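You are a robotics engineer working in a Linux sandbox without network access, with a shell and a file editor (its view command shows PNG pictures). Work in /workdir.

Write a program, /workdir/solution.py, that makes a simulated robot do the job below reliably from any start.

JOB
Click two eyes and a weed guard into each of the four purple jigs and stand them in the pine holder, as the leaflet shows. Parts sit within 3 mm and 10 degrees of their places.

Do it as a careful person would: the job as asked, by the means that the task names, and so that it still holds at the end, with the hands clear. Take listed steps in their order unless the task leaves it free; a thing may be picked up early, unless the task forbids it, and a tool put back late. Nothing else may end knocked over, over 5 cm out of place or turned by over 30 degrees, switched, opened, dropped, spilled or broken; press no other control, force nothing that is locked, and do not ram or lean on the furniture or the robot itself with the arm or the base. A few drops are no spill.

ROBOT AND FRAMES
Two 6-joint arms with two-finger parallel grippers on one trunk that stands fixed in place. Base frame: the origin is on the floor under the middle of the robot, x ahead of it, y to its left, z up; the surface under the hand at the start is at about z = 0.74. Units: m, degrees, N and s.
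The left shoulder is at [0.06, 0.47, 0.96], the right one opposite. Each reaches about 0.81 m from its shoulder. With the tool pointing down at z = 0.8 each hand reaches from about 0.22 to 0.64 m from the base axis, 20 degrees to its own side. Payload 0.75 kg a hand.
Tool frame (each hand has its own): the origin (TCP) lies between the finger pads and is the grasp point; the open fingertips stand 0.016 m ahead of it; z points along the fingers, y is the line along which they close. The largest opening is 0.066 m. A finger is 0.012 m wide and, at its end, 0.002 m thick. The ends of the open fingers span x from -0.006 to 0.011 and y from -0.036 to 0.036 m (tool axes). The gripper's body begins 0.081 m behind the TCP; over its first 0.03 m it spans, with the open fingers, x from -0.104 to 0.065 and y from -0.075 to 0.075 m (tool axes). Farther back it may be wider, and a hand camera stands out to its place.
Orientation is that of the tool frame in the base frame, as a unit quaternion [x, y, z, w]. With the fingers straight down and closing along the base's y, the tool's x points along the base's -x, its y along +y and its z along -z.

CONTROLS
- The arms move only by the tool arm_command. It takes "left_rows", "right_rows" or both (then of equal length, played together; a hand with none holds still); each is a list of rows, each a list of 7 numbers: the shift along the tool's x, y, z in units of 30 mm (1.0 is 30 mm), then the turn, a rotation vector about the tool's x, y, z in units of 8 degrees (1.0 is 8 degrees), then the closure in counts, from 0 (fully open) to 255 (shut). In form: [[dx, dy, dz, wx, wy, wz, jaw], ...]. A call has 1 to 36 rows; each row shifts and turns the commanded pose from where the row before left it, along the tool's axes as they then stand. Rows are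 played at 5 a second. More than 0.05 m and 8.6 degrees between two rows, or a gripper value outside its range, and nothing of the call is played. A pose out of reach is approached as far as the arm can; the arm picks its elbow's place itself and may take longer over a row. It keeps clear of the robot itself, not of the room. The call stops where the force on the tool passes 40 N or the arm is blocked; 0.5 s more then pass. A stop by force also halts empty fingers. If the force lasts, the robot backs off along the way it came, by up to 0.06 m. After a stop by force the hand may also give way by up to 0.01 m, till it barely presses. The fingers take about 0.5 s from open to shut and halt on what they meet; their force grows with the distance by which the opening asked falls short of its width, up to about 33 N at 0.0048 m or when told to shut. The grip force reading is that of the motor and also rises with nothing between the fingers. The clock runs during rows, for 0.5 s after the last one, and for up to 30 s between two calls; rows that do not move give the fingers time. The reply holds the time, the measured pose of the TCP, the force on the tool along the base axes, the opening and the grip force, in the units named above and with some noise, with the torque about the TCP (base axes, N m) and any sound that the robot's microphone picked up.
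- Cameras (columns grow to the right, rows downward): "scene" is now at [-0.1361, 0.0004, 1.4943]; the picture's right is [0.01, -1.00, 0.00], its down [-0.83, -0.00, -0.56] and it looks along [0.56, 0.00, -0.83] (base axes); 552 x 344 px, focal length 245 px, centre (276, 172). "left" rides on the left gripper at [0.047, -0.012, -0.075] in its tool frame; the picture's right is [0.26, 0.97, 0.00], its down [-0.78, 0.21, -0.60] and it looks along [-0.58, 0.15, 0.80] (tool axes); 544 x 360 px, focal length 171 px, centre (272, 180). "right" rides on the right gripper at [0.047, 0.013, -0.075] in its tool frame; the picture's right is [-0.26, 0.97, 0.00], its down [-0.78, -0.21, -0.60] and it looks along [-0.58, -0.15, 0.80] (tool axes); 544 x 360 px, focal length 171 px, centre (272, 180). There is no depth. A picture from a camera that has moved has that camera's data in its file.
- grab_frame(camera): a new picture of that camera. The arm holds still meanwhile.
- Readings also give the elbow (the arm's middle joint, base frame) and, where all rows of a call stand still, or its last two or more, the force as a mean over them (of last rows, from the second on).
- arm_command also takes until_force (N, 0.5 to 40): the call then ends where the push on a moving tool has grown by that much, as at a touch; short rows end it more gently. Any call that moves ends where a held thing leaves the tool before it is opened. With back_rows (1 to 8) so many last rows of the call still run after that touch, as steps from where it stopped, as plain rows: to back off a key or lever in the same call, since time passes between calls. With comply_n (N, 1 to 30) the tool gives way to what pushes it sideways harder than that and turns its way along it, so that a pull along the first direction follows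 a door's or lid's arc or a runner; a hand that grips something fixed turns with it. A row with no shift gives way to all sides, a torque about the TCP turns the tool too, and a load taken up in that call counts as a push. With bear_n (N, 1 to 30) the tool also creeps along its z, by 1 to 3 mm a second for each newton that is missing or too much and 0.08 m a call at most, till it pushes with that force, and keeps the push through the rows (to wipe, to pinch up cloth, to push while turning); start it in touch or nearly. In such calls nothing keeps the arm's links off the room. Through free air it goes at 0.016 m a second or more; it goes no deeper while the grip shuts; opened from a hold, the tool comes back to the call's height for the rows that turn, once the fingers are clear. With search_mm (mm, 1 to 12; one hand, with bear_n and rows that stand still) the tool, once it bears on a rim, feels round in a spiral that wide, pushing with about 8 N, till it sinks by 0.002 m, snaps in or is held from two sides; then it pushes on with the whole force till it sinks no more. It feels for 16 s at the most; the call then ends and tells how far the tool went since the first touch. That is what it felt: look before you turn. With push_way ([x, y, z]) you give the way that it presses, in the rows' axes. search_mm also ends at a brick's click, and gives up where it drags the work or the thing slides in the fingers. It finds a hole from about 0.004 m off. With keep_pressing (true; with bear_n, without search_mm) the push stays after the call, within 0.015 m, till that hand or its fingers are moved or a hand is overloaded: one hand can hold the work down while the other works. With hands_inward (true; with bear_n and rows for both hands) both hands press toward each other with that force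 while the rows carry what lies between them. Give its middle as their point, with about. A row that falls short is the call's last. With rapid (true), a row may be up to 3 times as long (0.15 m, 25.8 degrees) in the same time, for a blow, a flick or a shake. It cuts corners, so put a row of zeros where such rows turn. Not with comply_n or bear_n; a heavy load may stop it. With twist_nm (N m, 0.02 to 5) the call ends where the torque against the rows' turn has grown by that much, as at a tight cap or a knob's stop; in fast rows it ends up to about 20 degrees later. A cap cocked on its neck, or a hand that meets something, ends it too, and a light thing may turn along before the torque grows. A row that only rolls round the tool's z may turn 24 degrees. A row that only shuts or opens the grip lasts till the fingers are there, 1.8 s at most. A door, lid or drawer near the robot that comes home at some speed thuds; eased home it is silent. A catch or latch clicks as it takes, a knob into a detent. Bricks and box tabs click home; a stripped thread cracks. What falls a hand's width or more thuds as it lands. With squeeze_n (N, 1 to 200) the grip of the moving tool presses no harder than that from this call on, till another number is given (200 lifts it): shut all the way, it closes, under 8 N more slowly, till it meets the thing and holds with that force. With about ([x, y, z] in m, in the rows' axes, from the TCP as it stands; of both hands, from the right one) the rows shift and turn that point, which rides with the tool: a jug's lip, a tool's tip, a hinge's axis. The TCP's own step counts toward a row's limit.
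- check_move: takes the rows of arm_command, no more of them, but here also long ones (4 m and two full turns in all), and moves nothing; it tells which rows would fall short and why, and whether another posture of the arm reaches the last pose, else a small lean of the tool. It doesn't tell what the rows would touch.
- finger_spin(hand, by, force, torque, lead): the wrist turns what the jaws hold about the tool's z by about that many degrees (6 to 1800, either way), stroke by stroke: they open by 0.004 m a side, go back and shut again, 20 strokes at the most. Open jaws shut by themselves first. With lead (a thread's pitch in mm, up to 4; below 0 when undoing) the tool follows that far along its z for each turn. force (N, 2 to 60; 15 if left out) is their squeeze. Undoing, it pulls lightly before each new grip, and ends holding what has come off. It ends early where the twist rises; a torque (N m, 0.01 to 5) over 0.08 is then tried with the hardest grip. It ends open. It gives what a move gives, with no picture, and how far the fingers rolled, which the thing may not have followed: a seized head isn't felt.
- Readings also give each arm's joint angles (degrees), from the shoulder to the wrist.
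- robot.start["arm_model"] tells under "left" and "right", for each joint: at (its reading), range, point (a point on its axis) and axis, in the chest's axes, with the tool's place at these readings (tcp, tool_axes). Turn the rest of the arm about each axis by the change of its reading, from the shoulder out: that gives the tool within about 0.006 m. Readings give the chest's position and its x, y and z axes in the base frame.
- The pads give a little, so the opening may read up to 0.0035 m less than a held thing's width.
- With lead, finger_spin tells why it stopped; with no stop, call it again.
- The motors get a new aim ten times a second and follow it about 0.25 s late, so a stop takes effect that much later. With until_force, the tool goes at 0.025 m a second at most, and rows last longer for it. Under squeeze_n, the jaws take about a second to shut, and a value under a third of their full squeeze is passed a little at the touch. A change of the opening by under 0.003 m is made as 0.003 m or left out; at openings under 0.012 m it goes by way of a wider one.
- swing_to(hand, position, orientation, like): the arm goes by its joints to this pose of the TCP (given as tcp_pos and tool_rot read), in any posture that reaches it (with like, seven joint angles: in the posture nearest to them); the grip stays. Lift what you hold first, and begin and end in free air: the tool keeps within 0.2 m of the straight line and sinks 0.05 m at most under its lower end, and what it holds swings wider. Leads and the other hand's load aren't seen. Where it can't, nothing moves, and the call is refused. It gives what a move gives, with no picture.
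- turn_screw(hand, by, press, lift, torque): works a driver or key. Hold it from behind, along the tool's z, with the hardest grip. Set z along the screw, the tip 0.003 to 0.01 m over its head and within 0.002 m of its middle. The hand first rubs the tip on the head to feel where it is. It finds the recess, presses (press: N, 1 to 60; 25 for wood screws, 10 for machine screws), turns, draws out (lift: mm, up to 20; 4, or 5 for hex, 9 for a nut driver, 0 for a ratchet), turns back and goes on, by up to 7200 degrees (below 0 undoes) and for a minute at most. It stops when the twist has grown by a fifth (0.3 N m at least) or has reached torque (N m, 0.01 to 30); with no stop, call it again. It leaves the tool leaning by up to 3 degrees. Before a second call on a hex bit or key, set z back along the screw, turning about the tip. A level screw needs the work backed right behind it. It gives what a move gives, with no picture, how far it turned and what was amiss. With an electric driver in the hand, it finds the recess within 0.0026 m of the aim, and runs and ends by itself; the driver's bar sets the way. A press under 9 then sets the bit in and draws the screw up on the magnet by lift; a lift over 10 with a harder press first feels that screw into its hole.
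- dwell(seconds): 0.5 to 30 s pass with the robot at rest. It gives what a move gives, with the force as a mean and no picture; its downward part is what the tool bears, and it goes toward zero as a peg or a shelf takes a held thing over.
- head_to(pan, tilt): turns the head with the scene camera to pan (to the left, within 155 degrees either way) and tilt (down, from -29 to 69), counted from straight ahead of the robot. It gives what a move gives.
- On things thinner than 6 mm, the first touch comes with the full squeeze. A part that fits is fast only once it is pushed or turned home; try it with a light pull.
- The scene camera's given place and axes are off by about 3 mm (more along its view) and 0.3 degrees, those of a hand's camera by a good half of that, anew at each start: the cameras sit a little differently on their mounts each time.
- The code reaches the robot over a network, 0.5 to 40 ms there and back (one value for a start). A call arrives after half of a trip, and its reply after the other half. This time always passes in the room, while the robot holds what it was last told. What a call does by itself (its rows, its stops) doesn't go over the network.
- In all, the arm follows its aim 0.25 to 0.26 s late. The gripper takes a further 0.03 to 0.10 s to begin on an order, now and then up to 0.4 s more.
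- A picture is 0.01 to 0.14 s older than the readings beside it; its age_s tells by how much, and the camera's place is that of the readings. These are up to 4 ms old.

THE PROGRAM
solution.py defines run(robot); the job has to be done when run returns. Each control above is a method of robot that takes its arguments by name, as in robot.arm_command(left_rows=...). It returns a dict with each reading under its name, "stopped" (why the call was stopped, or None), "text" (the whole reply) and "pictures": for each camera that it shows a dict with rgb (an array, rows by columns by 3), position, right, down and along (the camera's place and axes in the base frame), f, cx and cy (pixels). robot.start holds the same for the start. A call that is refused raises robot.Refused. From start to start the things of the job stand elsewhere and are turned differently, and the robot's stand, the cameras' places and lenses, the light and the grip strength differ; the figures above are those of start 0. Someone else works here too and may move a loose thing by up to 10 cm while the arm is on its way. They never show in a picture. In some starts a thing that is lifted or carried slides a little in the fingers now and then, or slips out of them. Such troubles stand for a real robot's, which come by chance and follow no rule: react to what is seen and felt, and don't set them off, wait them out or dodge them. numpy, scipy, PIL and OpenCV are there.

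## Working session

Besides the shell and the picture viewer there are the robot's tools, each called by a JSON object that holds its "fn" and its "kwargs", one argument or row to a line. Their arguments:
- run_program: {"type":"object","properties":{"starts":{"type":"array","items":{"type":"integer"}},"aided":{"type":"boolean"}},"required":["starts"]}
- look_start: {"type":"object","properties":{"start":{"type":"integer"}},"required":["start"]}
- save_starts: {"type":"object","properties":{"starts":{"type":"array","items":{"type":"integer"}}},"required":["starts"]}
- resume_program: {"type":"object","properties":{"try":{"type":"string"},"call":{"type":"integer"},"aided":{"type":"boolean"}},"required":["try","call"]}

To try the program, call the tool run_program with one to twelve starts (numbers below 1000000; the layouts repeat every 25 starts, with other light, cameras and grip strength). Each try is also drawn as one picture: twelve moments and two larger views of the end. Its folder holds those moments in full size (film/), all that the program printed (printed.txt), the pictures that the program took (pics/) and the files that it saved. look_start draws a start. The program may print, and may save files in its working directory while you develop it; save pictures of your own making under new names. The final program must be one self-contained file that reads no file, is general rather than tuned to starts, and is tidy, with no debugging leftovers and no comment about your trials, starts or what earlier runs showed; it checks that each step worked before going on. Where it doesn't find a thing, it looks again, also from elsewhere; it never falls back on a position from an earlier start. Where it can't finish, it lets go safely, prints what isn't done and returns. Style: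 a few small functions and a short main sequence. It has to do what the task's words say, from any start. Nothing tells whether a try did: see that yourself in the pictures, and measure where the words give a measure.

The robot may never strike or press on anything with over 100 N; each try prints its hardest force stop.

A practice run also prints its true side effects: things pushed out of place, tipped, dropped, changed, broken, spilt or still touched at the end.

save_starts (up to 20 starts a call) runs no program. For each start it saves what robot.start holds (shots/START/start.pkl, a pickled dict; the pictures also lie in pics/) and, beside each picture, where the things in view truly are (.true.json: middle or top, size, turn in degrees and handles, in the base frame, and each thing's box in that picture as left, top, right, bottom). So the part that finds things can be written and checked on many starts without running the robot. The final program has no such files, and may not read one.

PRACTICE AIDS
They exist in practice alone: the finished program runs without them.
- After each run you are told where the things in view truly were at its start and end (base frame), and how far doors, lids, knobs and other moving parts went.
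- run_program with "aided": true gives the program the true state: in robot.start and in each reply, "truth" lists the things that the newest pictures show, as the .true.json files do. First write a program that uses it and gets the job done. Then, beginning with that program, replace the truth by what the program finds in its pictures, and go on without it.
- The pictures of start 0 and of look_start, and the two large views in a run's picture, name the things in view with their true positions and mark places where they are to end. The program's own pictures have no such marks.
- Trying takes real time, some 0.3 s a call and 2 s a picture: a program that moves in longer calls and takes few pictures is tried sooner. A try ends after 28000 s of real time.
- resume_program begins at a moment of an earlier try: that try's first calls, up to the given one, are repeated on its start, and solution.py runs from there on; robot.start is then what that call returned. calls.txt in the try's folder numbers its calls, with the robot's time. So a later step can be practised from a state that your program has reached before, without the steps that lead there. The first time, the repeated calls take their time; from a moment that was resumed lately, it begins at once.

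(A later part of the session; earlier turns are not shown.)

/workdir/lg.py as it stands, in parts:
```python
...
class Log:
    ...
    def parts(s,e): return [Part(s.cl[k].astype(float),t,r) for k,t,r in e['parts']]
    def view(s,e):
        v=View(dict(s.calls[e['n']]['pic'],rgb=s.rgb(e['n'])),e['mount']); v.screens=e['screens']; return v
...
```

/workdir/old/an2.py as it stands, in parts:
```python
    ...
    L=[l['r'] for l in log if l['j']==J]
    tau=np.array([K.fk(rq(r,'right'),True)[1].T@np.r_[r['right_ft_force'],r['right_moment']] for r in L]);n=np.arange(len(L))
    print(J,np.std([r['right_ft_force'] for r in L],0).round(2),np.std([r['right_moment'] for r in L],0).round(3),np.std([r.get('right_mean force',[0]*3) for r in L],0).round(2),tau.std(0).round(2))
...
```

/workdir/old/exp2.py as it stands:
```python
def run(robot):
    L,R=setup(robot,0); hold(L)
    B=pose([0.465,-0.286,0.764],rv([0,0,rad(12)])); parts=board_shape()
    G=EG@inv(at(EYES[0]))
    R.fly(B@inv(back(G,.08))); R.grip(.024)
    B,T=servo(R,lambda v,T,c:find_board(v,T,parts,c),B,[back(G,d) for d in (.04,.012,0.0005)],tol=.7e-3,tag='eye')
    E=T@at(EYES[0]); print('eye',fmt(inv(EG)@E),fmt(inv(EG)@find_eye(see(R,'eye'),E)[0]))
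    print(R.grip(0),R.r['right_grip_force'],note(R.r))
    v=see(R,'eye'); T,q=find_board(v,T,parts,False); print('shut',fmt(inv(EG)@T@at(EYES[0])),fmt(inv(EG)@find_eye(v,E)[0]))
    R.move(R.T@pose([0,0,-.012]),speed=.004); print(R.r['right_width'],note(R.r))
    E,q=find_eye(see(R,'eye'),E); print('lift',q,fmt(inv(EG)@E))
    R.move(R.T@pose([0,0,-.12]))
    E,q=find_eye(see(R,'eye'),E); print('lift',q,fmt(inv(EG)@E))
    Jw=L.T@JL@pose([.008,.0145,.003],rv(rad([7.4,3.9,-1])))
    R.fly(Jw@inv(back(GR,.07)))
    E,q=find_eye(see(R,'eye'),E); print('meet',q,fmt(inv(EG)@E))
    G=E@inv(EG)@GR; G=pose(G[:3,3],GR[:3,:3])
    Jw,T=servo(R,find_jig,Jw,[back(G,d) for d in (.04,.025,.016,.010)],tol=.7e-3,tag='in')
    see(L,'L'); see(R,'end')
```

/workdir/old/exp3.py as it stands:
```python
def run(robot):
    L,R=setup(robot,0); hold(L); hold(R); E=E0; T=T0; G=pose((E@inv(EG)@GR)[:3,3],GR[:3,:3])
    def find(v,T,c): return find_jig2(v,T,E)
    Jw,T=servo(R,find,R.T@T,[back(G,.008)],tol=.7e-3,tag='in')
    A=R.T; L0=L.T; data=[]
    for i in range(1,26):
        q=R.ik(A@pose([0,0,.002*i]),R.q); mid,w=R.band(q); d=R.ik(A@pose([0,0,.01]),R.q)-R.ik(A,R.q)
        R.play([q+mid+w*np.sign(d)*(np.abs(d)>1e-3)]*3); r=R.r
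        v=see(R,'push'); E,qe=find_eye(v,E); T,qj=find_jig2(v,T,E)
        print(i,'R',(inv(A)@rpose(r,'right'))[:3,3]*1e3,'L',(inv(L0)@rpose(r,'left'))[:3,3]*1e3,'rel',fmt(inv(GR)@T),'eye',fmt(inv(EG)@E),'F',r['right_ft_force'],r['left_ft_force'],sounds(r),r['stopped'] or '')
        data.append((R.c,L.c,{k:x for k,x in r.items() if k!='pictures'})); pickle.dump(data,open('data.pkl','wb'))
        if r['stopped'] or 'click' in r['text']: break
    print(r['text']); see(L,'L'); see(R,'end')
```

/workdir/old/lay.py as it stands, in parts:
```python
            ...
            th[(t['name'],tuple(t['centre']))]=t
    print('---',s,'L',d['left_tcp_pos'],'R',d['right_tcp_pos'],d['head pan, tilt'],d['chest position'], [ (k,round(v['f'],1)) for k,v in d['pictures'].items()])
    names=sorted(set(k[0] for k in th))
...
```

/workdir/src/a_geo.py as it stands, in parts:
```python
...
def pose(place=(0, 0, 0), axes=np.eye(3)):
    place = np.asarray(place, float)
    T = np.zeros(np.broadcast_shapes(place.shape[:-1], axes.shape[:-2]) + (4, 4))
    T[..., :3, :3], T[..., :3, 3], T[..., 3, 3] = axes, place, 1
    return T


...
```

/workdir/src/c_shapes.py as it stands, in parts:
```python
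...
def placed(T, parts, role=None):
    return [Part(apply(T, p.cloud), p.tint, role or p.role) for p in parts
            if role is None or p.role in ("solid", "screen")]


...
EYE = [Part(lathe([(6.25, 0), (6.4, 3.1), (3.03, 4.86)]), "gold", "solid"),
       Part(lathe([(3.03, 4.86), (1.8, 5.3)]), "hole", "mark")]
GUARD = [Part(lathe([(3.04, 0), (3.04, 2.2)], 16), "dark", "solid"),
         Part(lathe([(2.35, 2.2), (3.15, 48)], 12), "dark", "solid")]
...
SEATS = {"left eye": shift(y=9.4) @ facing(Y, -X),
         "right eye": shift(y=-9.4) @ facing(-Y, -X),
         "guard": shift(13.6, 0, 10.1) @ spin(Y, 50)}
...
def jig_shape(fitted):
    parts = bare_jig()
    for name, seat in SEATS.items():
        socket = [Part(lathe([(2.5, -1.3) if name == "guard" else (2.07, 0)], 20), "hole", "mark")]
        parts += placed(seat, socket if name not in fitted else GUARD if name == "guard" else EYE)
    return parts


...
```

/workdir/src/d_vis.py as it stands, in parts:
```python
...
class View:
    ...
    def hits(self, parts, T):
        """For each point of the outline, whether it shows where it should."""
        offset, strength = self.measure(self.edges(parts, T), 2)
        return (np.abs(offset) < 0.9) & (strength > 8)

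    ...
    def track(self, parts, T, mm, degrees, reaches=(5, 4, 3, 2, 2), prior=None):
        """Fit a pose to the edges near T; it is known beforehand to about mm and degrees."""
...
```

{"fn": "run_program", "kwargs": {
  "starts": [222,213,300,301,302,304,305,306,308,310,320,323]
}}

```text
start 222: the program ran to its end; ended at 2103 s after 1529 calls; force stops 0; side effects: none; picture: runs/041_start222/film.png
truly, at the start (base frame, m): pine jig holder middle [0.531, 0.029, 0.756], turned -18.0 degrees; musky jig middle [0.501, 0.269, 0.764], turned -77.0 degrees; musky jig middle [0.545, 0.272, 0.764], turned -82.0 degrees; musky jig middle [0.593, 0.286, 0.764], turned -75.0 degrees; musky jig middle [0.636, 0.29, 0.764], turned -80.0 degrees; stem eye middle [0.478, -0.21, 0.763], turned -78.0 degrees; stem eye middle [0.486, -0.249, 0.763], turned -78.0 degrees; stem eye middle [0.494, -0.288, 0.763], turned -78.0 degrees; stem eye middle [0.502, -0.327, 0.763], turned -78.0 degrees; jig board middle [0.561, 0.281, 0.747], turned -79.0 degrees; eye and guard board middle [0.554, -0.255, 0.752], turned -78.0 degrees
truly, at the end (base frame, m): pine jig holder middle [0.531, 0.029, 0.756], turned -18.0 degrees; musky jig middle [0.633, 0.002, 0.779], turned 72.0 degrees; musky jig middle [0.499, 0.046, 0.779], turned 71.0 degrees; musky jig middle [0.564, 0.024, 0.779], turned 71.0 degrees; musky jig middle [0.433, 0.069, 0.779], turned 71.0 degrees; stem eye middle [0.614, -0.028, 0.771], turned 72.0 degrees; long weed guard middle [0.632, -0.002, 0.795], turned 22.0 degrees; stem eye middle [0.479, 0.016, 0.771], turned -109.0 degrees; long weed guard middle [0.497, 0.042, 0.795], turned 24.0 degrees; stem eye middle [0.544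, -0.006, 0.772], turned 68.0 degrees; long weed guard middle [0.563, 0.02, 0.794], turned 29.0 degrees; stem eye middle [0.414, 0.039, 0.771], turned -109.0 degrees; long weed guard middle [0.432, 0.064, 0.795], turned 29.0 degrees; jig board middle [0.559, 0.281, 0.747], turned -79.0 degrees; eye and guard board middle [0.551, -0.257, 0.752], turned -78.0 degrees; towel tray middle [0.535, -0.707, 0.751], turned -90.0 degrees
A step failed: a thing is not where it was expected
All four jigs stand in the holder with their eyes and guards.
calls 1529

start 213: the program ran to its end; ended at 1917 s after 1430 calls; force stops 0; side effects: none; picture: runs/041_start213/film.png
truly, at the start (base frame, m): pine jig holder middle [0.52, 0.021, 0.756], turned 150.0 degrees; musky jig middle [0.476, 0.337, 0.764], turned -79.0 degrees; musky jig middle [0.519, 0.338, 0.764], turned -84.0 degrees; musky jig middle [0.568, 0.351, 0.764], turned -77.0 degrees; musky jig middle [0.611, 0.352, 0.764], turned -82.0 degrees; stem eye middle [0.421, -0.202, 0.763], turned -83.0 degrees; stem eye middle [0.475, -0.196, 0.763], turned -83.0 degrees; long weed guard middle [0.544, -0.182, 0.785], turned -83.0 degrees; stem eye middle [0.426, -0.242, 0.763], turned -83.0 degrees; stem eye middle [0.48, -0.236, 0.763], turned -83.0 degrees; long weed guard middle [0.549, -0.225, 0.785], turned -83.0 degrees; stem eye middle [0.43, -0.282, 0.763], turned -83.0 degrees; stem eye middle [0.485, -0.275, 0.763], turned -83.0 degrees; long weed guard middle [0.555, -0.269, 0.785], turned -83.0 degrees; stem eye middle [0.435, -0.321, 0.763], turned -83.0 degrees; stem eye middle [0.489, -0.315, 0.763], turned -83.0 degrees
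truly, at the end (base frame, m): pine jig holder middle [0.52, 0.021, 0.756], turned 150.0 degrees; musky jig middle [0.608, -0.038, 0.779], turned -119.0 degrees; musky jig middle [0.546, -0.001, 0.779], turned -119.0 degrees; musky jig middle [0.426, 0.069, 0.779], turned -120.0 degrees; musky jig middle [0.487, 0.034, 0.779], turned -119.0 degrees; stem eye middle [0.616, -0.004, 0.771], turned -118.0 degrees; long weed guard middle [0.61, -0.034, 0.795], turned -166.0 degrees; stem eye middle [0.555, 0.033, 0.771], turned -119.0 degrees; long weed guard middle [0.548, 0.003, 0.795], turned -161.0 degrees; stem eye middle [0.451, 0.094, 0.771], turned -120.0 degrees; stem eye middle [0.435, 0.103, 0.771], turned -120.0 degrees; long weed guard middle [0.428, 0.072, 0.795], turned -135.0 degrees; stem eye middle [0.496, 0.068, 0.771], turned -119.0 degrees; long weed guard middle [0.489, 0.038, 0.795], turned -134.0 degrees; jig board middle [0.536, 0.347, 0.747], turned -81.0 degrees; eye and guard board middle [0.484, -0.265, 0.752], turned -85.0 degrees
All four jigs stand in the holder with their eyes and guards.
calls 1430

start 300: the program ran to its end; ended at 1893 s after 1347 calls; force stops 0; side effects: none; picture: runs/041_start300/film.png
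truly, at the start (base frame, m): pine jig holder middle [0.471, -0.002, 0.756], turned -11.0 degrees; musky jig middle [0.408, 0.306, 0.764], turned -68.0 degrees; musky jig middle [0.45, 0.317, 0.764], turned -73.0 degrees; musky jig middle [0.495, 0.339, 0.764], turned -66.0 degrees; musky jig middle [0.537, 0.349, 0.764], turned -71.0 degrees; stem eye middle [0.425, -0.233, 0.763], turned -78.0 degrees; stem eye middle [0.479, -0.221, 0.763], turned -78.0 degrees; stem eye middle [0.434, -0.272, 0.763], turned -78.0 degrees; stem eye middle [0.488, -0.26, 0.763], turned -78.0 degrees; stem eye middle [0.442, -0.311, 0.763], turned -78.0 degrees; stem eye middle [0.496, -0.3, 0.763], turned -78.0 degrees; long weed guard middle [0.565, -0.287, 0.785], turned -78.0 degrees; stem eye middle [0.451, -0.35, 0.763], turned -78.0 degrees; stem eye middle [0.505, -0.339, 0.763], turned -78.0 degrees; long weed guard middle [0.574, -0.33, 0.785], turned -78.0 degrees; eye and guard board middle [0.502, -0.278, 0.752], turned -78.0 degrees
truly, at the end (base frame, m): pine jig holder middle [0.471, -0.002, 0.756], turned -11.0 degrees; musky jig middle [0.576, -0.015, 0.779], turned 78.0 degrees; musky jig middle [0.507, -0.002, 0.779], turned 81.0 degrees; musky jig middle [0.438, 0.012, 0.779], turned 79.0 degrees; musky jig middle [0.369, 0.022, 0.779], turned 78.0 degrees; stem eye middle [0.559, -0.047, 0.771], turned 78.0 degrees; long weed guard middle [0.575, -0.02, 0.795], turned 38.0 degrees; stem eye middle [0.492, -0.034, 0.771], turned 81.0 degrees; long weed guard middle [0.506, -0.006, 0.795], turned 66.0 degrees; stem eye middle [0.422, -0.02, 0.771], turned 79.0 degrees; long weed guard middle [0.437, 0.007, 0.795], turned 67.0 degrees; stem eye middle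 [0.353, -0.01, 0.771], turned 78.0 degrees; stem eye middle [0.371, -0.013, 0.772], turned 78.0 degrees; long weed guard middle [0.368, 0.017, 0.794], turned 65.0 degrees; jig board middle [0.464, 0.328, 0.747], turned -70.0 degrees; eye and guard board middle [0.508, -0.278, 0.752], turned -77.0 degrees
All four jigs stand in the holder with their eyes and guards.
calls 1347

start 301: the program ran to its end; ended at 1769 s after 1245 calls; force stops 0; side effects: none; picture: runs/041_start301/film.png
truly, at the start (base frame, m): pine jig holder middle [0.487, 0.022, 0.756], turned -119.0 degrees; musky jig middle [0.39, 0.328, 0.764], turned -91.0 degrees; musky jig middle [0.433, 0.321, 0.764], turned -96.0 degrees; musky jig middle [0.483, 0.324, 0.764], turned -89.0 degrees; musky jig middle [0.526, 0.317, 0.764], turned -94.0 degrees; stem eye middle [0.376, -0.213, 0.763], turned -91.0 degrees; stem eye middle [0.431, -0.214, 0.763], turned -91.0 degrees; long weed guard middle [0.501, -0.209, 0.785], turned -91.0 degrees; stem eye middle [0.376, -0.253, 0.763], turned -91.0 degrees; stem eye middle [0.431, -0.254, 0.763], turned -91.0 degrees; long weed guard middle [0.501, -0.253, 0.785], turned -91.0 degrees; stem eye middle [0.376, -0.293, 0.763], turned -91.0 degrees; stem eye middle [0.431, -0.294, 0.763], turned -91.0 degrees; long weed guard middle [0.5, -0.297, 0.785], turned -91.0 degrees; stem eye middle [0.375, -0.333, 0.763], turned -91.0 degrees; stem eye middle [0.43, -0.334, 0.763], turned -91.0 degrees
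truly, at the end (base frame, m): pine jig holder middle [0.534, 0.041, 0.756], turned -119.0 degrees; musky jig middle [0.558, 0.067, 0.779], turned -29.0 degrees; musky jig middle [0.523, 0.005, 0.779], turned -29.0 degrees; musky jig middle [0.488, -0.053, 0.779], turned -29.0 degrees; musky jig middle [0.592, 0.127, 0.779], turned -30.0 degrees; long weed guard middle [0.554, 0.069, 0.795], turned -68.0 degrees; stem eye middle [0.557, 0.137, 0.771], turned -30.0 degrees; long weed guard middle [0.588, 0.13, 0.795], turned -42.0 degrees; jig board middle [0.451, 0.326, 0.747], turned -93.0 degrees; eye and guard board middle [0.44, -0.278, 0.752], turned -91.0 degrees; towel tray middle [0.485, -0.707, 0.751], turned -90.0 degrees
All four jigs stand in the holder with their eyes and guards.
calls 1245

start 302: the program ran to its end; ended at 2080 s after 1493 calls; force stops 0; side effects: none; picture: runs/041_start302/film.png
truly, at the start (base frame, m): pine jig holder middle [0.433, 0.147, 0.756], turned -179.0 degrees; musky jig middle [0.361, 0.357, 0.764], turned -52.0 degrees; musky jig middle [0.399, 0.379, 0.764], turned -57.0 degrees; musky jig middle [0.436, 0.412, 0.764], turned -50.0 degrees; musky jig middle [0.474, 0.434, 0.764], turned -55.0 degrees; stem eye middle [0.37, -0.121, 0.763], turned -95.0 degrees; stem eye middle [0.425, -0.126, 0.763], turned -95.0 degrees; long weed guard middle [0.495, -0.126, 0.785], turned -95.0 degrees; stem eye middle [0.366, -0.16, 0.763], turned -95.0 degrees; stem eye middle [0.421, -0.166, 0.763], turned -95.0 degrees; long weed guard middle [0.491, -0.17, 0.785], turned -95.0 degrees; long weed guard middle [0.487, -0.214, 0.785], turned -95.0 degrees; jig board middle [0.409, 0.394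, 0.747], turned -54.0 degrees; eye and guard board middle [0.429, -0.186, 0.752], turned -95.0 degrees; jig leaflet middle [0.727, 0.024, 0.873], turned -94.0 degrees
truly, at the end (base frame, m): pine jig holder middle [0.433, 0.148, 0.756], turned -179.0 degrees; musky jig middle [0.398, 0.141, 0.779], turned -88.0 degrees; musky jig middle [0.537, 0.144, 0.779], turned -88.0 degrees; musky jig middle [0.469, 0.142, 0.779], turned -88.0 degrees; musky jig middle [0.329, 0.141, 0.779], turned -88.0 degrees; stem eye middle [0.405, 0.176, 0.771], turned -88.0 degrees; stem eye middle [0.387, 0.175, 0.771], turned -88.0 degrees; long weed guard middle [0.397, 0.146, 0.795], turned -137.0 degrees; stem eye middle [0.459, 0.176, 0.771], turned -88.0 degrees; stem eye middle [0.337, 0.175, 0.771], turned 91.0 degrees; stem eye middle [0.319, 0.175, 0.771], turned -88.0 degrees; long weed guard middle [0.329, 0.146, 0.795], turned -130.0 degrees; jig board middle [0.409, 0.394, 0.747], turned -54.0 degrees; towel tray middle [0.435, -0.657, 0.751], turned -90.0 degrees; eye and guard board middle [0.43, -0.187, 0.752], turned -95.0 degrees
A step failed: the left arm was stopped: stopped in row 4 (left hand): the held thing left the tool; the commanded pose is now the measured one
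A step failed: a thing has slid in the fingers
A step failed: the left arm was stopped: stopped in row 28 (left hand): the held thing left the tool; the commanded pose is now the measured one
All four jigs stand in the holder with their eyes and guards.
calls 1493

start 304: the program ran to its end; ended at 7133 s after 6058 calls; force stops 1, the hardest at 50 N; side effects: none; picture: runs/041_start304/film.png
truly, at the start (base frame, m): pine jig holder middle [0.457, 0.102, 0.756], turned 51.0 degrees; musky jig middle [0.422, 0.431, 0.764], turned -102.0 degrees; musky jig middle [0.463, 0.416, 0.764], turned -107.0 degrees; musky jig middle [0.513, 0.409, 0.764], turned -100.0 degrees; musky jig middle [0.554, 0.394, 0.764], turned -105.0 degrees; stem eye middle [0.407, -0.109, 0.763], turned -95.0 degrees; stem eye middle [0.462, -0.114, 0.763], turned -95.0 degrees; long weed guard middle [0.532, -0.115, 0.785], turned -95.0 degrees; stem eye middle [0.458, -0.154, 0.763], turned -95.0 degrees; long weed guard middle [0.528, -0.159, 0.785], turned -95.0 degrees; jig board middle [0.481, 0.417, 0.747], turned -104.0 degrees; eye and guard board middle [0.466, -0.175, 0.752], turned -95.0 degrees; jig leaflet middle [0.783, 0.132, 0.873], turned -89.0 degrees
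truly, at the end (base frame, m): pine jig holder middle [0.457, 0.102, 0.756], turned 51.0 degrees; musky jig middle [0.379, 0.221, 0.757], turned 57.0 degrees; musky jig middle [0.463, 0.416, 0.764], turned -107.0 degrees; musky jig middle [0.513, 0.409, 0.764], turned -100.0 degrees; musky jig middle [0.554, 0.394, 0.764], turned -105.0 degrees; stem eye middle [0.393, -0.187, 0.763], turned 172.0 degrees; long weed guard middle [0.461, -0.17, 0.785], turned -81.0 degrees; stem eye middle [0.345, -0.236, 0.763], turned -80.0 degrees; stem eye middle [0.4, -0.227, 0.763], turned -80.0 degrees; long weed guard middle [0.473, -0.208, 0.785], turned -57.0 degrees; stem eye middle [0.352, -0.275, 0.763], turned -80.0 degrees; stem eye middle [0.406, -0.266, 0.763], turned -80.0 degrees; long weed guard middle [0.481, -0.261, 0.785], turned -60.0 degrees; stem eye middle [0.359, -0.315, 0.763], turned -80.0 degrees; stem eye middle [0.413, -0.305, 0.763], turned -80.0 degrees; long weed guard middle [0.479, -0.305, 0.785], turned -63.0 degrees
A step failed: the right arm was stopped: stopped in row 3 (right hand): the held thing left the tool; the commanded pose is now the measured one
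A step failed: the left eye does not click in
A step failed: the left eye does not click in
A step failed: the left eye does not click in
A step failed: the left eye does not click in
A step failed: the left eye does not click in
A step failed: the left eye does not click in
A step failed: the left eye does not click in
A step failed: the hand does not get to its mark
A step failed: the left eye does not click in
A step failed: the left eye does not click in
A step failed: the eye does not go back into the board
A step failed: the eye does not go back into the board
A step failed: the left eye does not click in
A step failed: the left eye does not click in
A step failed: the eye does not go back into the board
A step failed: the hand does not get to its mark
A step failed: the loose eye is not in sight
A step failed: the grip on the eye failed
A step failed: the loose eye is not in sight
A step failed: the loose eye is not in sight
A step failed: the loose eye is not in sight
A step failed: the loose eye is not in sight
A step failed: the loose eye is not in sight
A step failed: the left eye does not click in
A step failed: a thing is not where it was expected
A step failed: the eye does not go back into the board
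A step failed: the grip on the eye failed
A step failed: the grip on the eye failed
A step failed: the loose eye is not in sight
A step failed: the hand does not get to its mark
A step failed: the right arm cannot reach that far
A step failed: the loose eye is not in sight
A step failed: the loose eye is not in sight
A step failed: the right arm cannot reach that far
A step failed: the loose eye is not in sight
A step failed: the hand does not get to its mark
A step failed: the right arm was stopped: stopped in row 5 (right hand): the force on the tool passed its limit at 50 N (the readings are from after the stop); the commanded pose is now the measured one
A step failed: the grip on the eye failed
A step failed: a thing is not where it was expected
Not done: 4 jigs are not finished and in the holder; 0 of those in it are not checked.
calls 6058

start 305: the program ran to its end; ended at 1794 s after 1319 calls; force stops 0; side effects: none; picture: runs/041_start305/film.png
truly, at the start (base frame, m): pine jig holder middle [0.582, 0.08, 0.756], turned -169.0 degrees; musky jig middle [0.534, 0.373, 0.764], turned -67.0 degrees; musky jig middle [0.576, 0.384, 0.764], turned -72.0 degrees; musky jig middle [0.621, 0.407, 0.764], turned -65.0 degrees; musky jig middle [0.663, 0.417, 0.764], turned -70.0 degrees; stem eye middle [0.482, -0.135, 0.763], turned -75.0 degrees; long weed guard middle [0.6, -0.096, 0.785], turned -75.0 degrees; stem eye middle [0.492, -0.173, 0.763], turned -75.0 degrees; long weed guard middle [0.612, -0.138, 0.785], turned -75.0 degrees; stem eye middle [0.503, -0.212, 0.763], turned -75.0 degrees; long weed guard middle [0.624, -0.18, 0.785], turned -75.0 degrees; long weed guard middle [0.636, -0.223, 0.785], turned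 -75.0 degrees; eye and guard board middle [0.56, -0.175, 0.752], turned -75.0 degrees
truly, at the end (base frame, m): pine jig holder middle [0.582, 0.08, 0.756], turned -169.0 degrees; musky jig middle [0.688, 0.093, 0.779], turned -79.0 degrees; musky jig middle [0.617, 0.079, 0.779], turned -78.0 degrees; musky jig middle [0.548, 0.066, 0.779], turned -79.0 degrees; musky jig middle [0.48, 0.053, 0.779], turned -79.0 degrees; stem eye middle [0.672, 0.125, 0.771], turned -79.0 degrees; stem eye middle [0.602, 0.111, 0.771], turned -78.0 degrees; long weed guard middle [0.616, 0.084, 0.795], turned -145.0 degrees; stem eye middle [0.55, 0.102, 0.771], turned -79.0 degrees; stem eye middle [0.533, 0.098, 0.771], turned -79.0 degrees; long weed guard middle [0.547, 0.071, 0.795], turned -126.0 degrees; stem eye middle [0.482, 0.088, 0.771], turned -79.0 degrees; stem eye middle [0.464, 0.084, 0.771], turned -79.0 degrees; long weed guard middle [0.479, 0.057, 0.795], turned -128.0 degrees; jig board middle [0.59, 0.396, 0.747], turned -69.0 degrees; towel tray middle [0.585, -0.657, 0.751], turned -90.0 degrees
All four jigs stand in the holder with their eyes and guards.
calls 1319

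start 306: the program ran to its end; ended at 1599 s after 1043 calls; force stops 0; side effects: none; picture: runs/041_start306/film.png
truly, at the start (base frame, m): pine jig holder middle [0.611, 0.048, 0.756], turned 77.0 degrees; musky jig middle [0.473, 0.377, 0.764], turned -112.0 degrees; musky jig middle [0.51, 0.355, 0.764], turned -117.0 degrees; musky jig middle [0.558, 0.339, 0.764], turned -110.0 degrees; musky jig middle [0.595, 0.317, 0.764], turned -115.0 degrees; stem eye middle [0.466, -0.233, 0.763], turned -84.0 degrees; long weed guard middle [0.59, -0.215, 0.785], turned -84.0 degrees; stem eye middle [0.471, -0.273, 0.763], turned -84.0 degrees; long weed guard middle [0.595, -0.258, 0.785], turned -84.0 degrees; stem eye middle [0.475, -0.313, 0.763], turned -84.0 degrees; long weed guard middle [0.599, -0.302, 0.785], turned -84.0 degrees; long weed guard middle [0.604, -0.346, 0.785], turned -84.0 degrees; eye and guard board middle [0.537, -0.286, 0.752], turned -84.0 degrees; jig board middle [0.528, 0.353, 0.747], turned -114.0 degrees
truly, at the end (base frame, m): pine jig holder middle [0.611, 0.048, 0.756], turned 77.0 degrees; musky jig middle [0.598, 0.015, 0.779], turned 167.0 degrees; musky jig middle [0.629, 0.153, 0.779], turned 167.0 degrees; musky jig middle [0.612, 0.084, 0.779], turned 168.0 degrees; musky jig middle [0.582, -0.053, 0.779], turned 166.0 degrees; stem eye middle [0.66, 0.136, 0.771], turned 167.0 degrees; long weed guard middle [0.633, 0.152, 0.795], turned 105.0 degrees; long weed guard middle [0.617, 0.083, 0.795], turned 123.0 degrees; stem eye middle [0.613, -0.07, 0.771], turned 166.0 degrees; long weed guard middle [0.587, -0.054, 0.795], turned 152.0 degrees; jig board middle [0.528, 0.353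, 0.747], turned -114.0 degrees; eye and guard board middle [0.539, -0.285, 0.752], turned -84.0 degrees; towel tray middle [0.535, -0.707, 0.751], turned -90.0 degrees
All four jigs stand in the holder with their eyes and guards.
calls 1043

start 308: the program ran to its end; ended at 1955 s after 1421 calls; force stops 0; side effects: none; picture: runs/041_start308/film.png
truly, at the start (base frame, m): pine jig holder middle [0.536, 0.112, 0.756], turned 78.0 degrees; musky jig middle [0.374, 0.438, 0.764], turned -99.0 degrees; musky jig middle [0.416, 0.425, 0.764], turned -104.0 degrees; musky jig middle [0.466, 0.42, 0.764], turned -97.0 degrees; musky jig middle [0.507, 0.407, 0.764], turned -102.0 degrees; stem eye middle [0.374, -0.122, 0.763], turned -87.0 degrees; stem eye middle [0.429, -0.12, 0.763], turned -87.0 degrees; long weed guard middle [0.498, -0.11, 0.785], turned -87.0 degrees; stem eye middle [0.376, -0.162, 0.763], turned -87.0 degrees; stem eye middle [0.431, -0.159, 0.763], turned -87.0 degrees; long weed guard middle [0.5, -0.154, 0.785], turned -87.0 degrees; stem eye middle [0.378, -0.202, 0.763], turned -87.0 degrees; stem eye middle [0.433, -0.199, 0.763], turned -87.0 degrees; long weed guard middle [0.503, -0.198, 0.785], turned -87.0 degrees; stem eye middle [0.435, -0.239, 0.763], turned -87.0 degrees; long weed guard middle [0.505, -0.242, 0.785], turned -87.0 degrees
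truly, at the end (base frame, m): pine jig holder middle [0.536, 0.112, 0.756], turned 78.0 degrees; musky jig middle [0.551, 0.215, 0.779], turned 168.0 degrees; musky jig middle [0.537, 0.148, 0.779], turned 169.0 degrees; musky jig middle [0.51, 0.011, 0.779], turned 167.0 degrees; musky jig middle [0.524, 0.079, 0.779], turned 168.0 degrees; stem eye middle [0.569, 0.133, 0.771], turned 169.0 degrees; stem eye middle [0.541, -0.006, 0.772], turned 167.0 degrees; stem eye middle [0.545, 0.012, 0.772], turned 167.0 degrees; long weed guard middle [0.514, 0.01, 0.794], turned 126.0 degrees; stem eye middle [0.555, 0.063, 0.771], turned 168.0 degrees; long weed guard middle [0.528, 0.078, 0.795], turned 126.0 degrees; jig board middle [0.434, 0.427, 0.747], turned -101.0 degrees; towel tray middle [0.485, -0.607, 0.751], turned -90.0 degrees; eye and guard board middle [0.441, -0.18, 0.752], turned -87.0 degrees
All four jigs stand in the holder with their eyes and guards.
calls 1421

start 310: the program ran to its end; ended at 1872 s after 1360 calls; force stops 0; side effects: none; picture: runs/041_start310/film.png
truly, at the start (base frame, m): pine jig holder middle [0.526, 0.011, 0.756], turned 126.0 degrees; musky jig middle [0.51, 0.395, 0.764], turned -88.0 degrees; musky jig middle [0.553, 0.391, 0.764], turned -93.0 degrees; musky jig middle [0.603, 0.396, 0.764], turned -86.0 degrees; musky jig middle [0.646, 0.392, 0.764], turned -91.0 degrees; stem eye middle [0.433, -0.243, 0.763], turned -92.0 degrees; stem eye middle [0.432, -0.283, 0.763], turned -92.0 degrees; stem eye middle [0.43, -0.323, 0.763], turned -92.0 degrees; eye and guard board middle [0.498, -0.266, 0.752], turned -92.0 degrees
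truly, at the end (base frame, m): pine jig holder middle [0.526, 0.011, 0.756], turned 126.0 degrees; musky jig middle [0.584, -0.078, 0.779], turned -144.0 degrees; musky jig middle [0.542, -0.021, 0.779], turned -143.0 degrees; musky jig middle [0.501, 0.035, 0.779], turned -143.0 degrees; musky jig middle [0.46, 0.092, 0.779], turned -143.0 degrees; stem eye middle [0.606, -0.05, 0.771], turned -144.0 degrees; long weed guard middle [0.587, -0.075, 0.795], turned 167.0 degrees; stem eye middle [0.564, 0.007, 0.771], turned -143.0 degrees; long weed guard middle [0.546, -0.018, 0.795], turned 176.0 degrees; stem eye middle [0.523, 0.063, 0.771], turned -143.0 degrees; long weed guard middle [0.504, 0.038, 0.795], turned 176.0 degrees; stem eye middle [0.482, 0.12, 0.771], turned -143.0 degrees; long weed guard middle [0.463, 0.095, 0.795], turned -157.0 degrees; jig board middle [0.57, 0.396, 0.747], turned -90.0 degrees; eye and guard board middle [0.498, -0.265, 0.752], turned -92.0 degrees; towel tray middle [0.535, -0.707, 0.751], turned -90.0 degrees
All four jigs stand in the holder with their eyes and guards.
calls 1360

start 320: the program ran to its end; ended at 1646 s after 1148 calls; force stops 0; side effects: none; picture: runs/041_start320/film.png
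truly, at the start (base frame, m): pine jig holder middle [0.495, 0.13, 0.756], turned 171.0 degrees; musky jig middle [0.378, 0.354, 0.764], turned -88.0 degrees; musky jig middle [0.421, 0.349, 0.764], turned -93.0 degrees; musky jig middle [0.471, 0.355, 0.764], turned -86.0 degrees; musky jig middle [0.515, 0.35, 0.764], turned -91.0 degrees; stem eye middle [0.41, -0.166, 0.763], turned -87.0 degrees; stem eye middle [0.465, -0.163, 0.763], turned -87.0 degrees; long weed guard middle [0.535, -0.154, 0.785], turned -87.0 degrees; stem eye middle [0.412, -0.206, 0.763], turned -87.0 degrees; stem eye middle [0.467, -0.203, 0.763], turned -87.0 degrees; long weed guard middle [0.537, -0.198, 0.785], turned -87.0 degrees; stem eye middle [0.414, -0.245, 0.763], turned -87.0 degrees; long weed guard middle [0.539, -0.242, 0.785], turned -87.0 degrees; stem eye middle [0.416, -0.285, 0.763], turned -87.0 degrees; long weed guard middle [0.541, -0.286, 0.785], turned -87.0 degrees; eye and guard board middle [0.478, -0.223, 0.752], turned -87.0 degrees
truly, at the end (base frame, m): pine jig holder middle [0.495, 0.13, 0.756], turned 171.0 degrees; musky jig middle [0.528, 0.116, 0.779], turned -99.0 degrees; musky jig middle [0.597, 0.105, 0.779], turned -99.0 degrees; musky jig middle [0.46, 0.129, 0.779], turned -99.0 degrees; musky jig middle [0.389, 0.141, 0.779], turned -99.0 degrees; stem eye middle [0.594, 0.141, 0.771], turned -99.0 degrees; long weed guard middle [0.598, 0.11, 0.795], turned -147.0 degrees; stem eye middle [0.456, 0.164, 0.771], turned -99.0 degrees; long weed guard middle [0.461, 0.134, 0.795], turned -139.0 degrees; stem eye middle [0.403, 0.173, 0.771], turned -99.0 degrees; stem eye middle [0.385, 0.176, 0.771], turned -99.0 degrees; long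 weed guard middle [0.39, 0.145, 0.795], turned -110.0 degrees; jig board middle [0.439, 0.355, 0.747], turned -90.0 degrees; towel tray middle [0.485, -0.707, 0.751], turned -90.0 degrees; eye and guard board middle [0.476, -0.226, 0.752], turned -88.0 degrees
All four jigs stand in the holder with their eyes and guards.
calls 1148

start 323: the program ran to its end; ended at 5720 s after 4558 calls; force stops 1, the hardest at 40 N; side effects: none; picture: runs/041_start323/film.png
truly, at the start (base frame, m): pine jig holder middle [0.501, 0.039, 0.756], turned 76.0 degrees; musky jig middle [0.485, 0.378, 0.764], turned -88.0 degrees; musky jig middle [0.529, 0.373, 0.764], turned -93.0 degrees; musky jig middle [0.578, 0.378, 0.764], turned -86.0 degrees; musky jig middle [0.622, 0.373, 0.764], turned -91.0 degrees; stem eye middle [0.475, -0.238, 0.763], turned -76.0 degrees; stem eye middle [0.528, -0.225, 0.763], turned -76.0 degrees; long weed guard middle [0.595, -0.203, 0.785], turned -76.0 degrees; stem eye middle [0.484, -0.277, 0.763], turned -76.0 degrees; stem eye middle [0.538, -0.264, 0.763], turned -76.0 degrees; long weed guard middle [0.605, -0.246, 0.785], turned -76.0 degrees; stem eye middle [0.547, -0.303, 0.763], turned -76.0 degrees; long weed guard middle [0.616, -0.288, 0.785], turned -76.0 degrees; long weed guard middle [0.626, -0.331, 0.785], turned -76.0 degrees; eye and guard board middle [0.552, -0.281, 0.752], turned -76.0 degrees; jig board middle [0.546, 0.378, 0.747], turned -90.0 degrees
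truly, at the end (base frame, m): pine jig holder middle [0.52, 0.028, 0.756], turned 72.0 degrees; musky jig middle [0.443, 0.211, 0.759], turned 13.0 degrees; musky jig middle [0.529, 0.373, 0.764], turned -95.0 degrees; musky jig middle [0.578, 0.378, 0.764], turned -86.0 degrees; musky jig middle [0.622, 0.373, 0.764], turned -91.0 degrees; stem eye middle [0.408, 0.212, 0.751], turned 13.0 degrees; stem eye middle [0.412, 0.195, 0.751], turned -167.0 degrees; long weed guard middle [0.564, -0.212, 0.785], turned -73.0 degrees; stem eye middle [0.511, -0.276, 0.763], turned -73.0 degrees; long weed guard middle [0.577, -0.254, 0.785], turned -73.0 degrees; stem eye middle [0.523, -0.314, 0.763], turned -73.0 degrees; long weed guard middle [0.59, -0.295, 0.785], turned -73.0 degrees; stem eye middle [0.482, -0.369, 0.763], turned -73.0 degrees; stem eye middle [0.535, -0.352, 0.763], turned -73.0 degrees; long weed guard middle [0.603, -0.337, 0.785], turned -72.0 degrees; jig board middle [0.546, 0.379, 0.747], turned -90.0 degrees
A step failed: the right arm was stopped: stopped in row 3 (right hand): the held thing left the tool; the commanded pose is now the measured one
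A step failed: the left eye does not click in
A step failed: the left eye does not click in
A step failed: the left eye does not click in
A step failed: the left eye does not click in
A step failed: a thing has slid in the fingers
A step failed: the left arm was stopped: stopped in row 7 (left hand): the held thing left the tool; the commanded pose is now the measured one
A step failed: the left eye does not click in
A step failed: the left eye does not click in
A step failed: the left eye does not click in
A step failed: the left eye does not click in
A step failed: the left eye does not click in
A step failed: the left eye does not click in
A step failed: the eye does not go back into the board
A step failed: the left eye does not click in
A step failed: the left eye does not click in
A step failed: a thing is not where it was expected
A step failed: a thing has slid in the fingers
A step failed: the eye does not go back into the board
A step failed: the loose eye is not in sight
A step failed: the hand does not get to its mark
A step failed: the hand does not get to its mark
A step failed: it found no way there; nothing moved
A step failed: the jig is not where it was expected
A step failed: the jig is not where it was expected
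A step failed: the jig is not where it was expected
A step failed: the jig is not where it was expected
A step failed: the jig is not where it was expected
A step failed: no posture reaches there
A step failed: the grip on the jig failed
A step failed: the grip on the jig failed
A step failed: no posture reaches there
A step failed: the jig is not where it was expected
A step failed: the jig is not where it was expected
A step failed: no posture reaches there
A step failed: the jig is not where it was expected
A step failed: the left arm cannot reach that far
A step failed: no posture reaches there
A step failed: the left arm cannot reach that far
A step failed: the grip on the jig failed
Not done: 4 jigs are not finished and in the holder; 0 of those in it are not checked.
calls 4557
```

```bash
cd /workdir && python - <<'E'
from lg import *
for run in('041_start304','041_start323'):
    L=Log(run)
    n0=min(n for n,e in L.calls.items() if any('left the tool' in x for x in e['extra']))
    print(run,n0)
    for e in L.log:
        if n0-6<=e['n']<=n0+8:
            if e['kind']=='note': print('   ',e['tag'],e['text'][:80])
            elif e['kind']=='call' and 'left_tcp_pos' in e['r']:
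                r=e['r']; print(e['n'],e['control'],np.round(np.subtract(r['right_tcp_pos'],r['left_tcp_pos'])*1e3,1),r['right_width'],r['right_ft_force'],r['left_ft_force'],[x[:70] for x in e['extra']])
E
python sm.py 041_start304 | head -14 | cut -c1-260;  python sm.py 041_start323 | head -12 | cut -c1-260
```

```text
041_start304 77
71 arm_command [-23.5 -30.6 -10.6] 0.0116 [-8.6, -12.4, 2.5] [2.7, 2.7, -2.0] []
    fit:right,left eye push 18.25 -2.47 15.30 
72 arm_command [-23.4 -29.8 -11. ] 0.0116 [-9.8, -12.4, 3.2] [3.6, 4.5, -2.5] ['heard: snap']
    fit:right,left eye push 22.25 -3.29 16.13 heard: snap
73 arm_command [-23.4 -29.9 -10.8] 0.0116 [0.3, 0.0, -1.4] [2.7, 3.0, -3.6] []
74 arm_command [-21.3 -28.  -11.3] 0.0184 [-0.8, -1.4, -0.4] [1.9, 1.5, -3.0] []
75 arm_command [-21.4 -28.3 -11.3] 0.0184 [-1.0, -1.8, 0.3] [5.4, -3.0, -1.7] []
76 arm_command [-21.4 -28.4 -11.2] 0.018 [0.1, -1.4, -0.4] [4.8, -2.6, -1.9] []
77 arm_command [-20.7 -46.4  -7.1] 0.0173 [-1.8, -2.5, 0.0] [0.9, -0.2, -0.8] ['stopped in row 3 (right hand): the held thing left the tool; the comma']
78 swing_to [-20.6 -46.4  -6.8] 0.0173 [-1.8, -1.0, 0.2] [0.8, -1.2, -2.0] []
79 swing_to [-20.6 -46.3  -6.9] 0.0173 [-0.9, 0.6, -1.7] [0.6, -0.5, -1.9] []
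    fit:right,left eye EXC Trouble('the right arm was stopped: stopped in row 3 (right hand): the held 
80 arm_command [-21.6 -95.9  -2.9] 0.0173 [4.3, 0.8, -3.4] [0.7, -1.0, -2.3] []
     way 21 0.00 0.98
81 arm_command [ -88.4 -597.6   38.2] 0.0173 [1.0, 0.0, -2.7] [-5.0, -0.4, -7.7] []
82 arm_command [  -3.  -943.2    5.1] 0.0173 [4.8, -0.7, 0.8] [-1.6, -0.2, -4.1] []
    fetch_part:right,eye begin
84 arm_command [ -65.7 -582.2  -91.2] 0.0173 [8.0, 6.4, 0.8] [-0.4, 0.3, -3.3] []
85 arm_command [ -66.4 -583.5  -91.2] 0.0204 [-2.1, -2.3, -0.4] [1.2, -0.2, -2.1] []
041_start323 66
60 arm_command [-21.3 -42.9 -17.2] 0.0112 [-9.3, -12.0, 3.0] [1.0, 6.8, -2.2] []
    fit:right,left eye push 25.91 -1.93 15.48 
61 arm_command [-20.8 -42.  -17.1] 0.0115 [-9.5, -14.0, 2.4] [0.7, 7.5, -2.2] ['heard: snap']
    fit:right,left eye push 29.91 -2.83 17.09 heard: snap
62 arm_command [-20.8 -42.1 -16.8] 0.0115 [-5.1, -3.5, -0.6] [3.2, 3.8, -3.3] []
63 arm_command [-18.3 -39.6 -17.5] 0.0186 [-2.1, -3.0, 0.8] [1.6, 2.9, -1.5] []
64 arm_command [-18.4 -40.1 -17.6] 0.018 [-2.7, -2.1, 1.8] [3.0, -1.9, -0.6] []
65 arm_command [-18.5 -40.1 -17.7] 0.0177 [-3.0, -1.7, 0.2] [2.2, -1.8, -1.2] []
66 arm_command [-18.5 -55.3 -15.3] 0.0174 [-2.5, 0.2, -0.1] [-0.7, -0.6, 0.3] ['stopped in row 3 (right hand): the held thing left the tool; the comma']
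67 swing_to [-18.3 -55.3 -15.1] 0.0174 [-0.4, -0.2, -0.5] [-1.3, 0.6, -1.0] []
68 swing_to [-18.2 -55.3 -14.9] 0.0174 [-0.2, 0.4, -0.9] [-0.2, 0.9, -1.9] []
    fit:right,left eye EXC Trouble('the right arm was stopped: stopped in row 3 (right hand): the held 
69 arm_command [ -22.5 -105.3  -11.1] 0.0174 [-3.5, -0.3, -2.2] [-0.2, -0.2, -1.6] []
     way 22 -0.02 0.98
70 arm_command [ -61.2 -604.1   29.5] 0.0174 [-1.0, -1.1, -2.6] [2.0, 0.1, -1.4] []
71 arm_command [  -0.5 -939.5    3.7] 0.0174 [0.4, 0.6, -2.9] [2.0, 0.1, -1.6] []
    fetch_part:right,eye begin
73 arm_command [   0.9 -696.2  -93.3] 0.0174 [-3.8, -1.5, -1.3] [1.7, 0.4, -1.1] []
74 arm_command [   1.3 -696.4  -92.9] 0.0205 [-8.9, -5.0, -2.2] [2.3, -0.2, -0.6] []
041_start304
2 fetch_jig: al5 sc0.82 in0.80  
26 fetch_part:right,eye al8 sc0.63 in0.77  
53 fit:right,left eye al4 sc0.77 in0.77 d22 l-3.3 f16* 77:['stopped in row 3 (right hand): the held thing left the tool; the commanded pose is now the measured one'] EXC Trouble('the right arm was stopped: stopped in row 3 (right hand): the held thing left
83 fetch_part:right,eye al5 sc0.63 in0.81  
101 fit:right,left eye al65 sc0.73 in0.55 d15 l7.0 f17|d14 l6.9 f19|d14 l7.3 f19|d14 l7.4 f20|d14 l8.0 f20|d13 l7.5 f20|d13 l7.9 f19|d14 l7.3 f20|d14 l7.7 f19|d14 l7.4 f19|d13 l7.6 f19|d13 l8.0 f20|d14 l7.1 f19|d13 l7.5 f19|d14 l8.2 f20|d14 l7.3 f19 EXC Troubl
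340 take_over:right al0 sc9.00 in9.00  
340 put_away:right al20 sc0.16 in0.63 d14 l5.8 f17|d13 l0.1 f12 
416 take_over:left al7 sc0.83 in0.69  
444 fetch_part:right,eye al8 sc0.63 in0.84  
474 fit:right,left eye al64 sc0.67 in0.55 d14 l7.3 f18|d14 l6.6 f18|d14 l6.7 f18|d14 l5.8 f13|d15 l6.4 f19|d14 l5.7 f18|d14 l5.8 f16|d14 l6.6 f17|d14 l5.7 f18|d14 l5.3 f17|d14 l6.3 f17|d13 l5.8 f18|d14 l6.2 f17|d14 l6.1 f18|d14 l6.4 f18|d14 l5.7 f17 EXC Troubl
709 fit:right,left eye al66 sc0.70 in0.55 d14 l6.1 f18|d15 l6.2 f19|d14 l7.0 f19|d14 l6.4 f19|d13 l6.7 f18|d14 l7.0 f19|d14 l7.4 f18|d14 l6.8 f19|d14 l6.8 f18|d14 l7.0 f19|d14 l6.6 f20|d14 l6.3 f19|d13 l6.4 f18|d15 l6.2 f18|d15 l6.2 f18|d13 l6.3 f18 EXC Troubl
952 take_over:right al0 sc9.00 in9.00  
952 put_away:right al16 sc0.68 in0.67 d14 l0.3 f17 
041_start323
2 fetch_jig: al5 sc0.82 in0.79  
25 fetch_part:right,eye al3 sc0.61 in0.74  
39 fit:right,left eye al5 sc0.80 in0.77 d30 l-2.8 f17* 66:['stopped in row 3 (right hand): the held thing left the tool; the commanded pose is now the measured one'] EXC Trouble('the right arm was stopped: stopped in row 3 (right hand): the held thing left
72 fetch_part:right,eye al3 sc0.63 in0.77  
86 fit:right,left eye al33 sc0.76 in0.60 d15 l7.8 f17|d14 l8.4 f18|d14 l8.3 f19|d14 l8.5 f16|d14 l8.4 f18|d14 l8.2 f18|d14 l7.9 f18|d14 l8.2 f18|d14 l8.5 f18|d14 l7.6 f17|d15 l8.2 f18|d14 l8.2 f18|d13 l8.4 f17|d15 l8.1 f18|d14 l7.8 f17|d14 l7.7 f17 EXC Trouble
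228 take_over:right al0 sc9.00 in9.00  
228 put_away:right al15 sc0.58 in0.71 d15 l-0.2 f19 
284 take_over:left al4 sc0.83 in0.70  
305 fetch_part:right,eye al4 sc0.63 in0.77  
322 fit:right,left eye al51 sc0.74 in0.60 d14 l7.8 f16|d14 l7.7 f17|d14 l7.5 f17|d13 l8.0 f17|d14 l7.8 f17|d14 l7.8 f18|d13 l8.1 f17|d14 l7.7 f18|d14 l7.4 f17|d14 l7.8 f18|d14 l7.6 f17|d14 l7.6 f17|d14 l7.8 f18|d14 l7.8 f18|d14 l7.4 f17|d14 l7.7 f16 EXC Troubl
515 fit:right,left eye al44 sc0.75 in0.58 d15 l10.1 f19|d15 l10.2 f18|d14 l9.6 f19|d14 l9.3 f19|d14 l9.5 f18|d14 l9.0 f17|d15 l9.9 f19|d15 l9.7 f20|d15 l9.9 f19|d15 l9.4 f19|d14 l9.9 f18|d14 l9.3 f19|d14 l8.8 f19|d14 l9.8 f18|d14 l9.1 f19|d15 l9.6 f19 EXC TrouException ignored on flushing sys.stdout:
BrokenPipeError: [Errno 32] Broken pipe
```

```bash
cd /workdir && cat > /tmp/ev.py <<'E'
import sys; sys.path.insert(0,'/workdir')
from lg import *
from multiprocessing import Pool
def one(d):
    L=Log(d); out=[]; seen=set()
    begins=[e for e in L.log if e['kind']=='note' and e['text']=='begin' and e['tag'].startswith('fit')]
    for b in begins:
        place=b['tag'].split(',')[1]
        es=[e for e in L.looks if e['n']>b['n'] and e['tag']==b['tag'] and e['fn'] in('find','update') and e['n']<b['n']+14][:2]
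        row=[]
        for e in es:
            v=L.view(e); parts=L.parts(e)
            n_gold=[p.cloud[:,1].mean() for p in parts if p.tint=='gold']
            fitted={'left eye' if y>0 else 'right eye' for y in n_gold}
            scr=[p for p in parts if p.role=='screen']
            a=v.track(jig_shape(fitted|{place})+scr,e['T'],2,2).score; c=v.track(jig_shape(fitted)+scr,e['T'],2,2).score
            g=v.hits(placed(SEATS[place],GUARD if place=='guard' else EYE[:1])+placed(pose(),jig_shape(fitted),'screen')[:0]+scr,e['T'])
            row+=[a-c,g.sum()/(len(g)+5)]
        if row: out.append((d[-12:],b['n'],place,np.round(row,2)))
    return out
if __name__=='__main__':
    with Pool(2) as p: R=sum(p.map(one,sorted(glob.glob('/workdir/runs/041_start*'))),[])
    for place in SEATS:
        ok=np.array([r[3] for r in R if r[2]==place and len(r[3])==4 and r[0][-3:] not in('304','323')])
        print(place,len(ok),'empty: max',ok.max(0),'median',np.median(ok,0))
    for r in R:
        if r[0][-3:] in('304','323'): print(r[0],r[1],r[2],r[3].tolist())
E
python /tmp/ev.py; python - <<'E'
import sys; sys.path.insert(0,'/workdir')
from lg import *
for d in sorted(glob.glob('/workdir/runs/041_start*')):
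    L=Log(d)
    print(d[-3:],'pops',[n for n,e in L.calls.items() if any('pop' in x for x in e['extra'])],'thuds',[(n,e['tag']) for n,e in L.calls.items() if any('thud' in x for x in e['extra'])][:4],'fitted min ev',min([float(e['text'].split()[2]) for e in L.log if e['kind']=='note' and e['text'].startswith('fitted')]))
E
python /tmp/lat.py '041_*' guard | awk '{print $1,$2,$5,$6,$8}' | awk '{d=substr($4,2)+0; if(d>50||$3=="NO")print}'
```

```text
left eye 40 empty: max [-0.1  0.1 -0.1  0.1] median [-0.2  0.  -0.2  0. ]
right eye 40 empty: max [-0.   0.1 -0.1  0.1] median [-0.1  0.  -0.1  0. ]
guard 40 empty: max [-0.   0.4 -0.1  0.2] median [-0.1  0.2 -0.2  0.1]
041_start304 53 left eye [-0.22, 0.0, -0.19, 0.0]
041_start304 101 left eye [0.14, 0.41, 0.01, 0.32]
041_start304 474 left eye [0.08, 0.39, 0.12, 0.22]
041_start304 709 left eye [0.08, 0.55, 0.07, 0.25]
041_start304 1058 left eye [0.14, 0.32, 0.08, 0.26]
041_start304 1284 left eye [0.06, 0.67, 0.04, 0.3]
041_start304 1659 left eye [0.11, 0.32, 0.01, 0.31]
041_start304 1979 left eye [0.06, 0.62, 0.11, 0.41]
041_start304 2335 left eye [0.14, 0.38, 0.09, 0.33]
041_start304 2610 left eye [0.05, 0.64, 0.1, 0.29]
041_start304 3845 left eye [0.12, 0.38, 0.01, 0.31]
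041_start304 4001 left eye [0.09, 0.38, 0.1, 0.19]
041_start304 4774 left eye [0.12, 0.62, 0.12, 0.27]
041_start323 39 left eye [-0.27, 0.0, -0.2, 0.0]
041_start323 86 left eye [0.12, 0.59, 0.06, 0.35]
041_start323 322 left eye [0.16, 0.35, 0.01, 0.3]
041_start323 515 left eye [0.04, 0.4, 0.05, 0.77]
041_start323 797 left eye [0.09, 0.26, 0.03, 0.27]
041_start323 1051 left eye [0.1, 0.53]
041_start323 1147 right eye [0.0, 0.0, -0.18, 0.0]
041_start323 1265 left eye [0.06, 0.5, 0.03, 0.64]
041_start323 1418 left eye [0.07, 0.2, 0.05, 0.36]
041_start323 1658 left eye [0.0, 0.0, 0.02, 0.52]
041_start323 1895 left eye [0.12, 0.61, 0.09, 0.44]
041_start323 2202 left eye [0.06, 0.33, 0.08, 0.62]
041_start323 2409 left eye [0.0, 0.0, 0.13, 0.39]
041_start323 3159 left eye [0.12, 0.32, 0.07, 0.3]
041_start323 3424 left eye [0.1, 0.26, -0.01, 0.3]
041_start323 3762 left eye [0.1, 0.33, 0.02, 0.26]
041_start323 3921 left eye [-0.01, 0.18]
213 pops [] thuds [] fitted min ev 0.04
222 pops [] thuds [] fitted min ev 0.05
300 pops [] thuds [] fitted min ev 0.05
301 pops [] thuds [] fitted min ev 0.03
302 pops [] thuds [(316, 'stand:left'), (623, 'take_over:right')] fitted min ev 0.03Traceback (most recent call last):
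  File "<stdin>", line 5, in <module>
ValueError: min() iterable argument is empty
```

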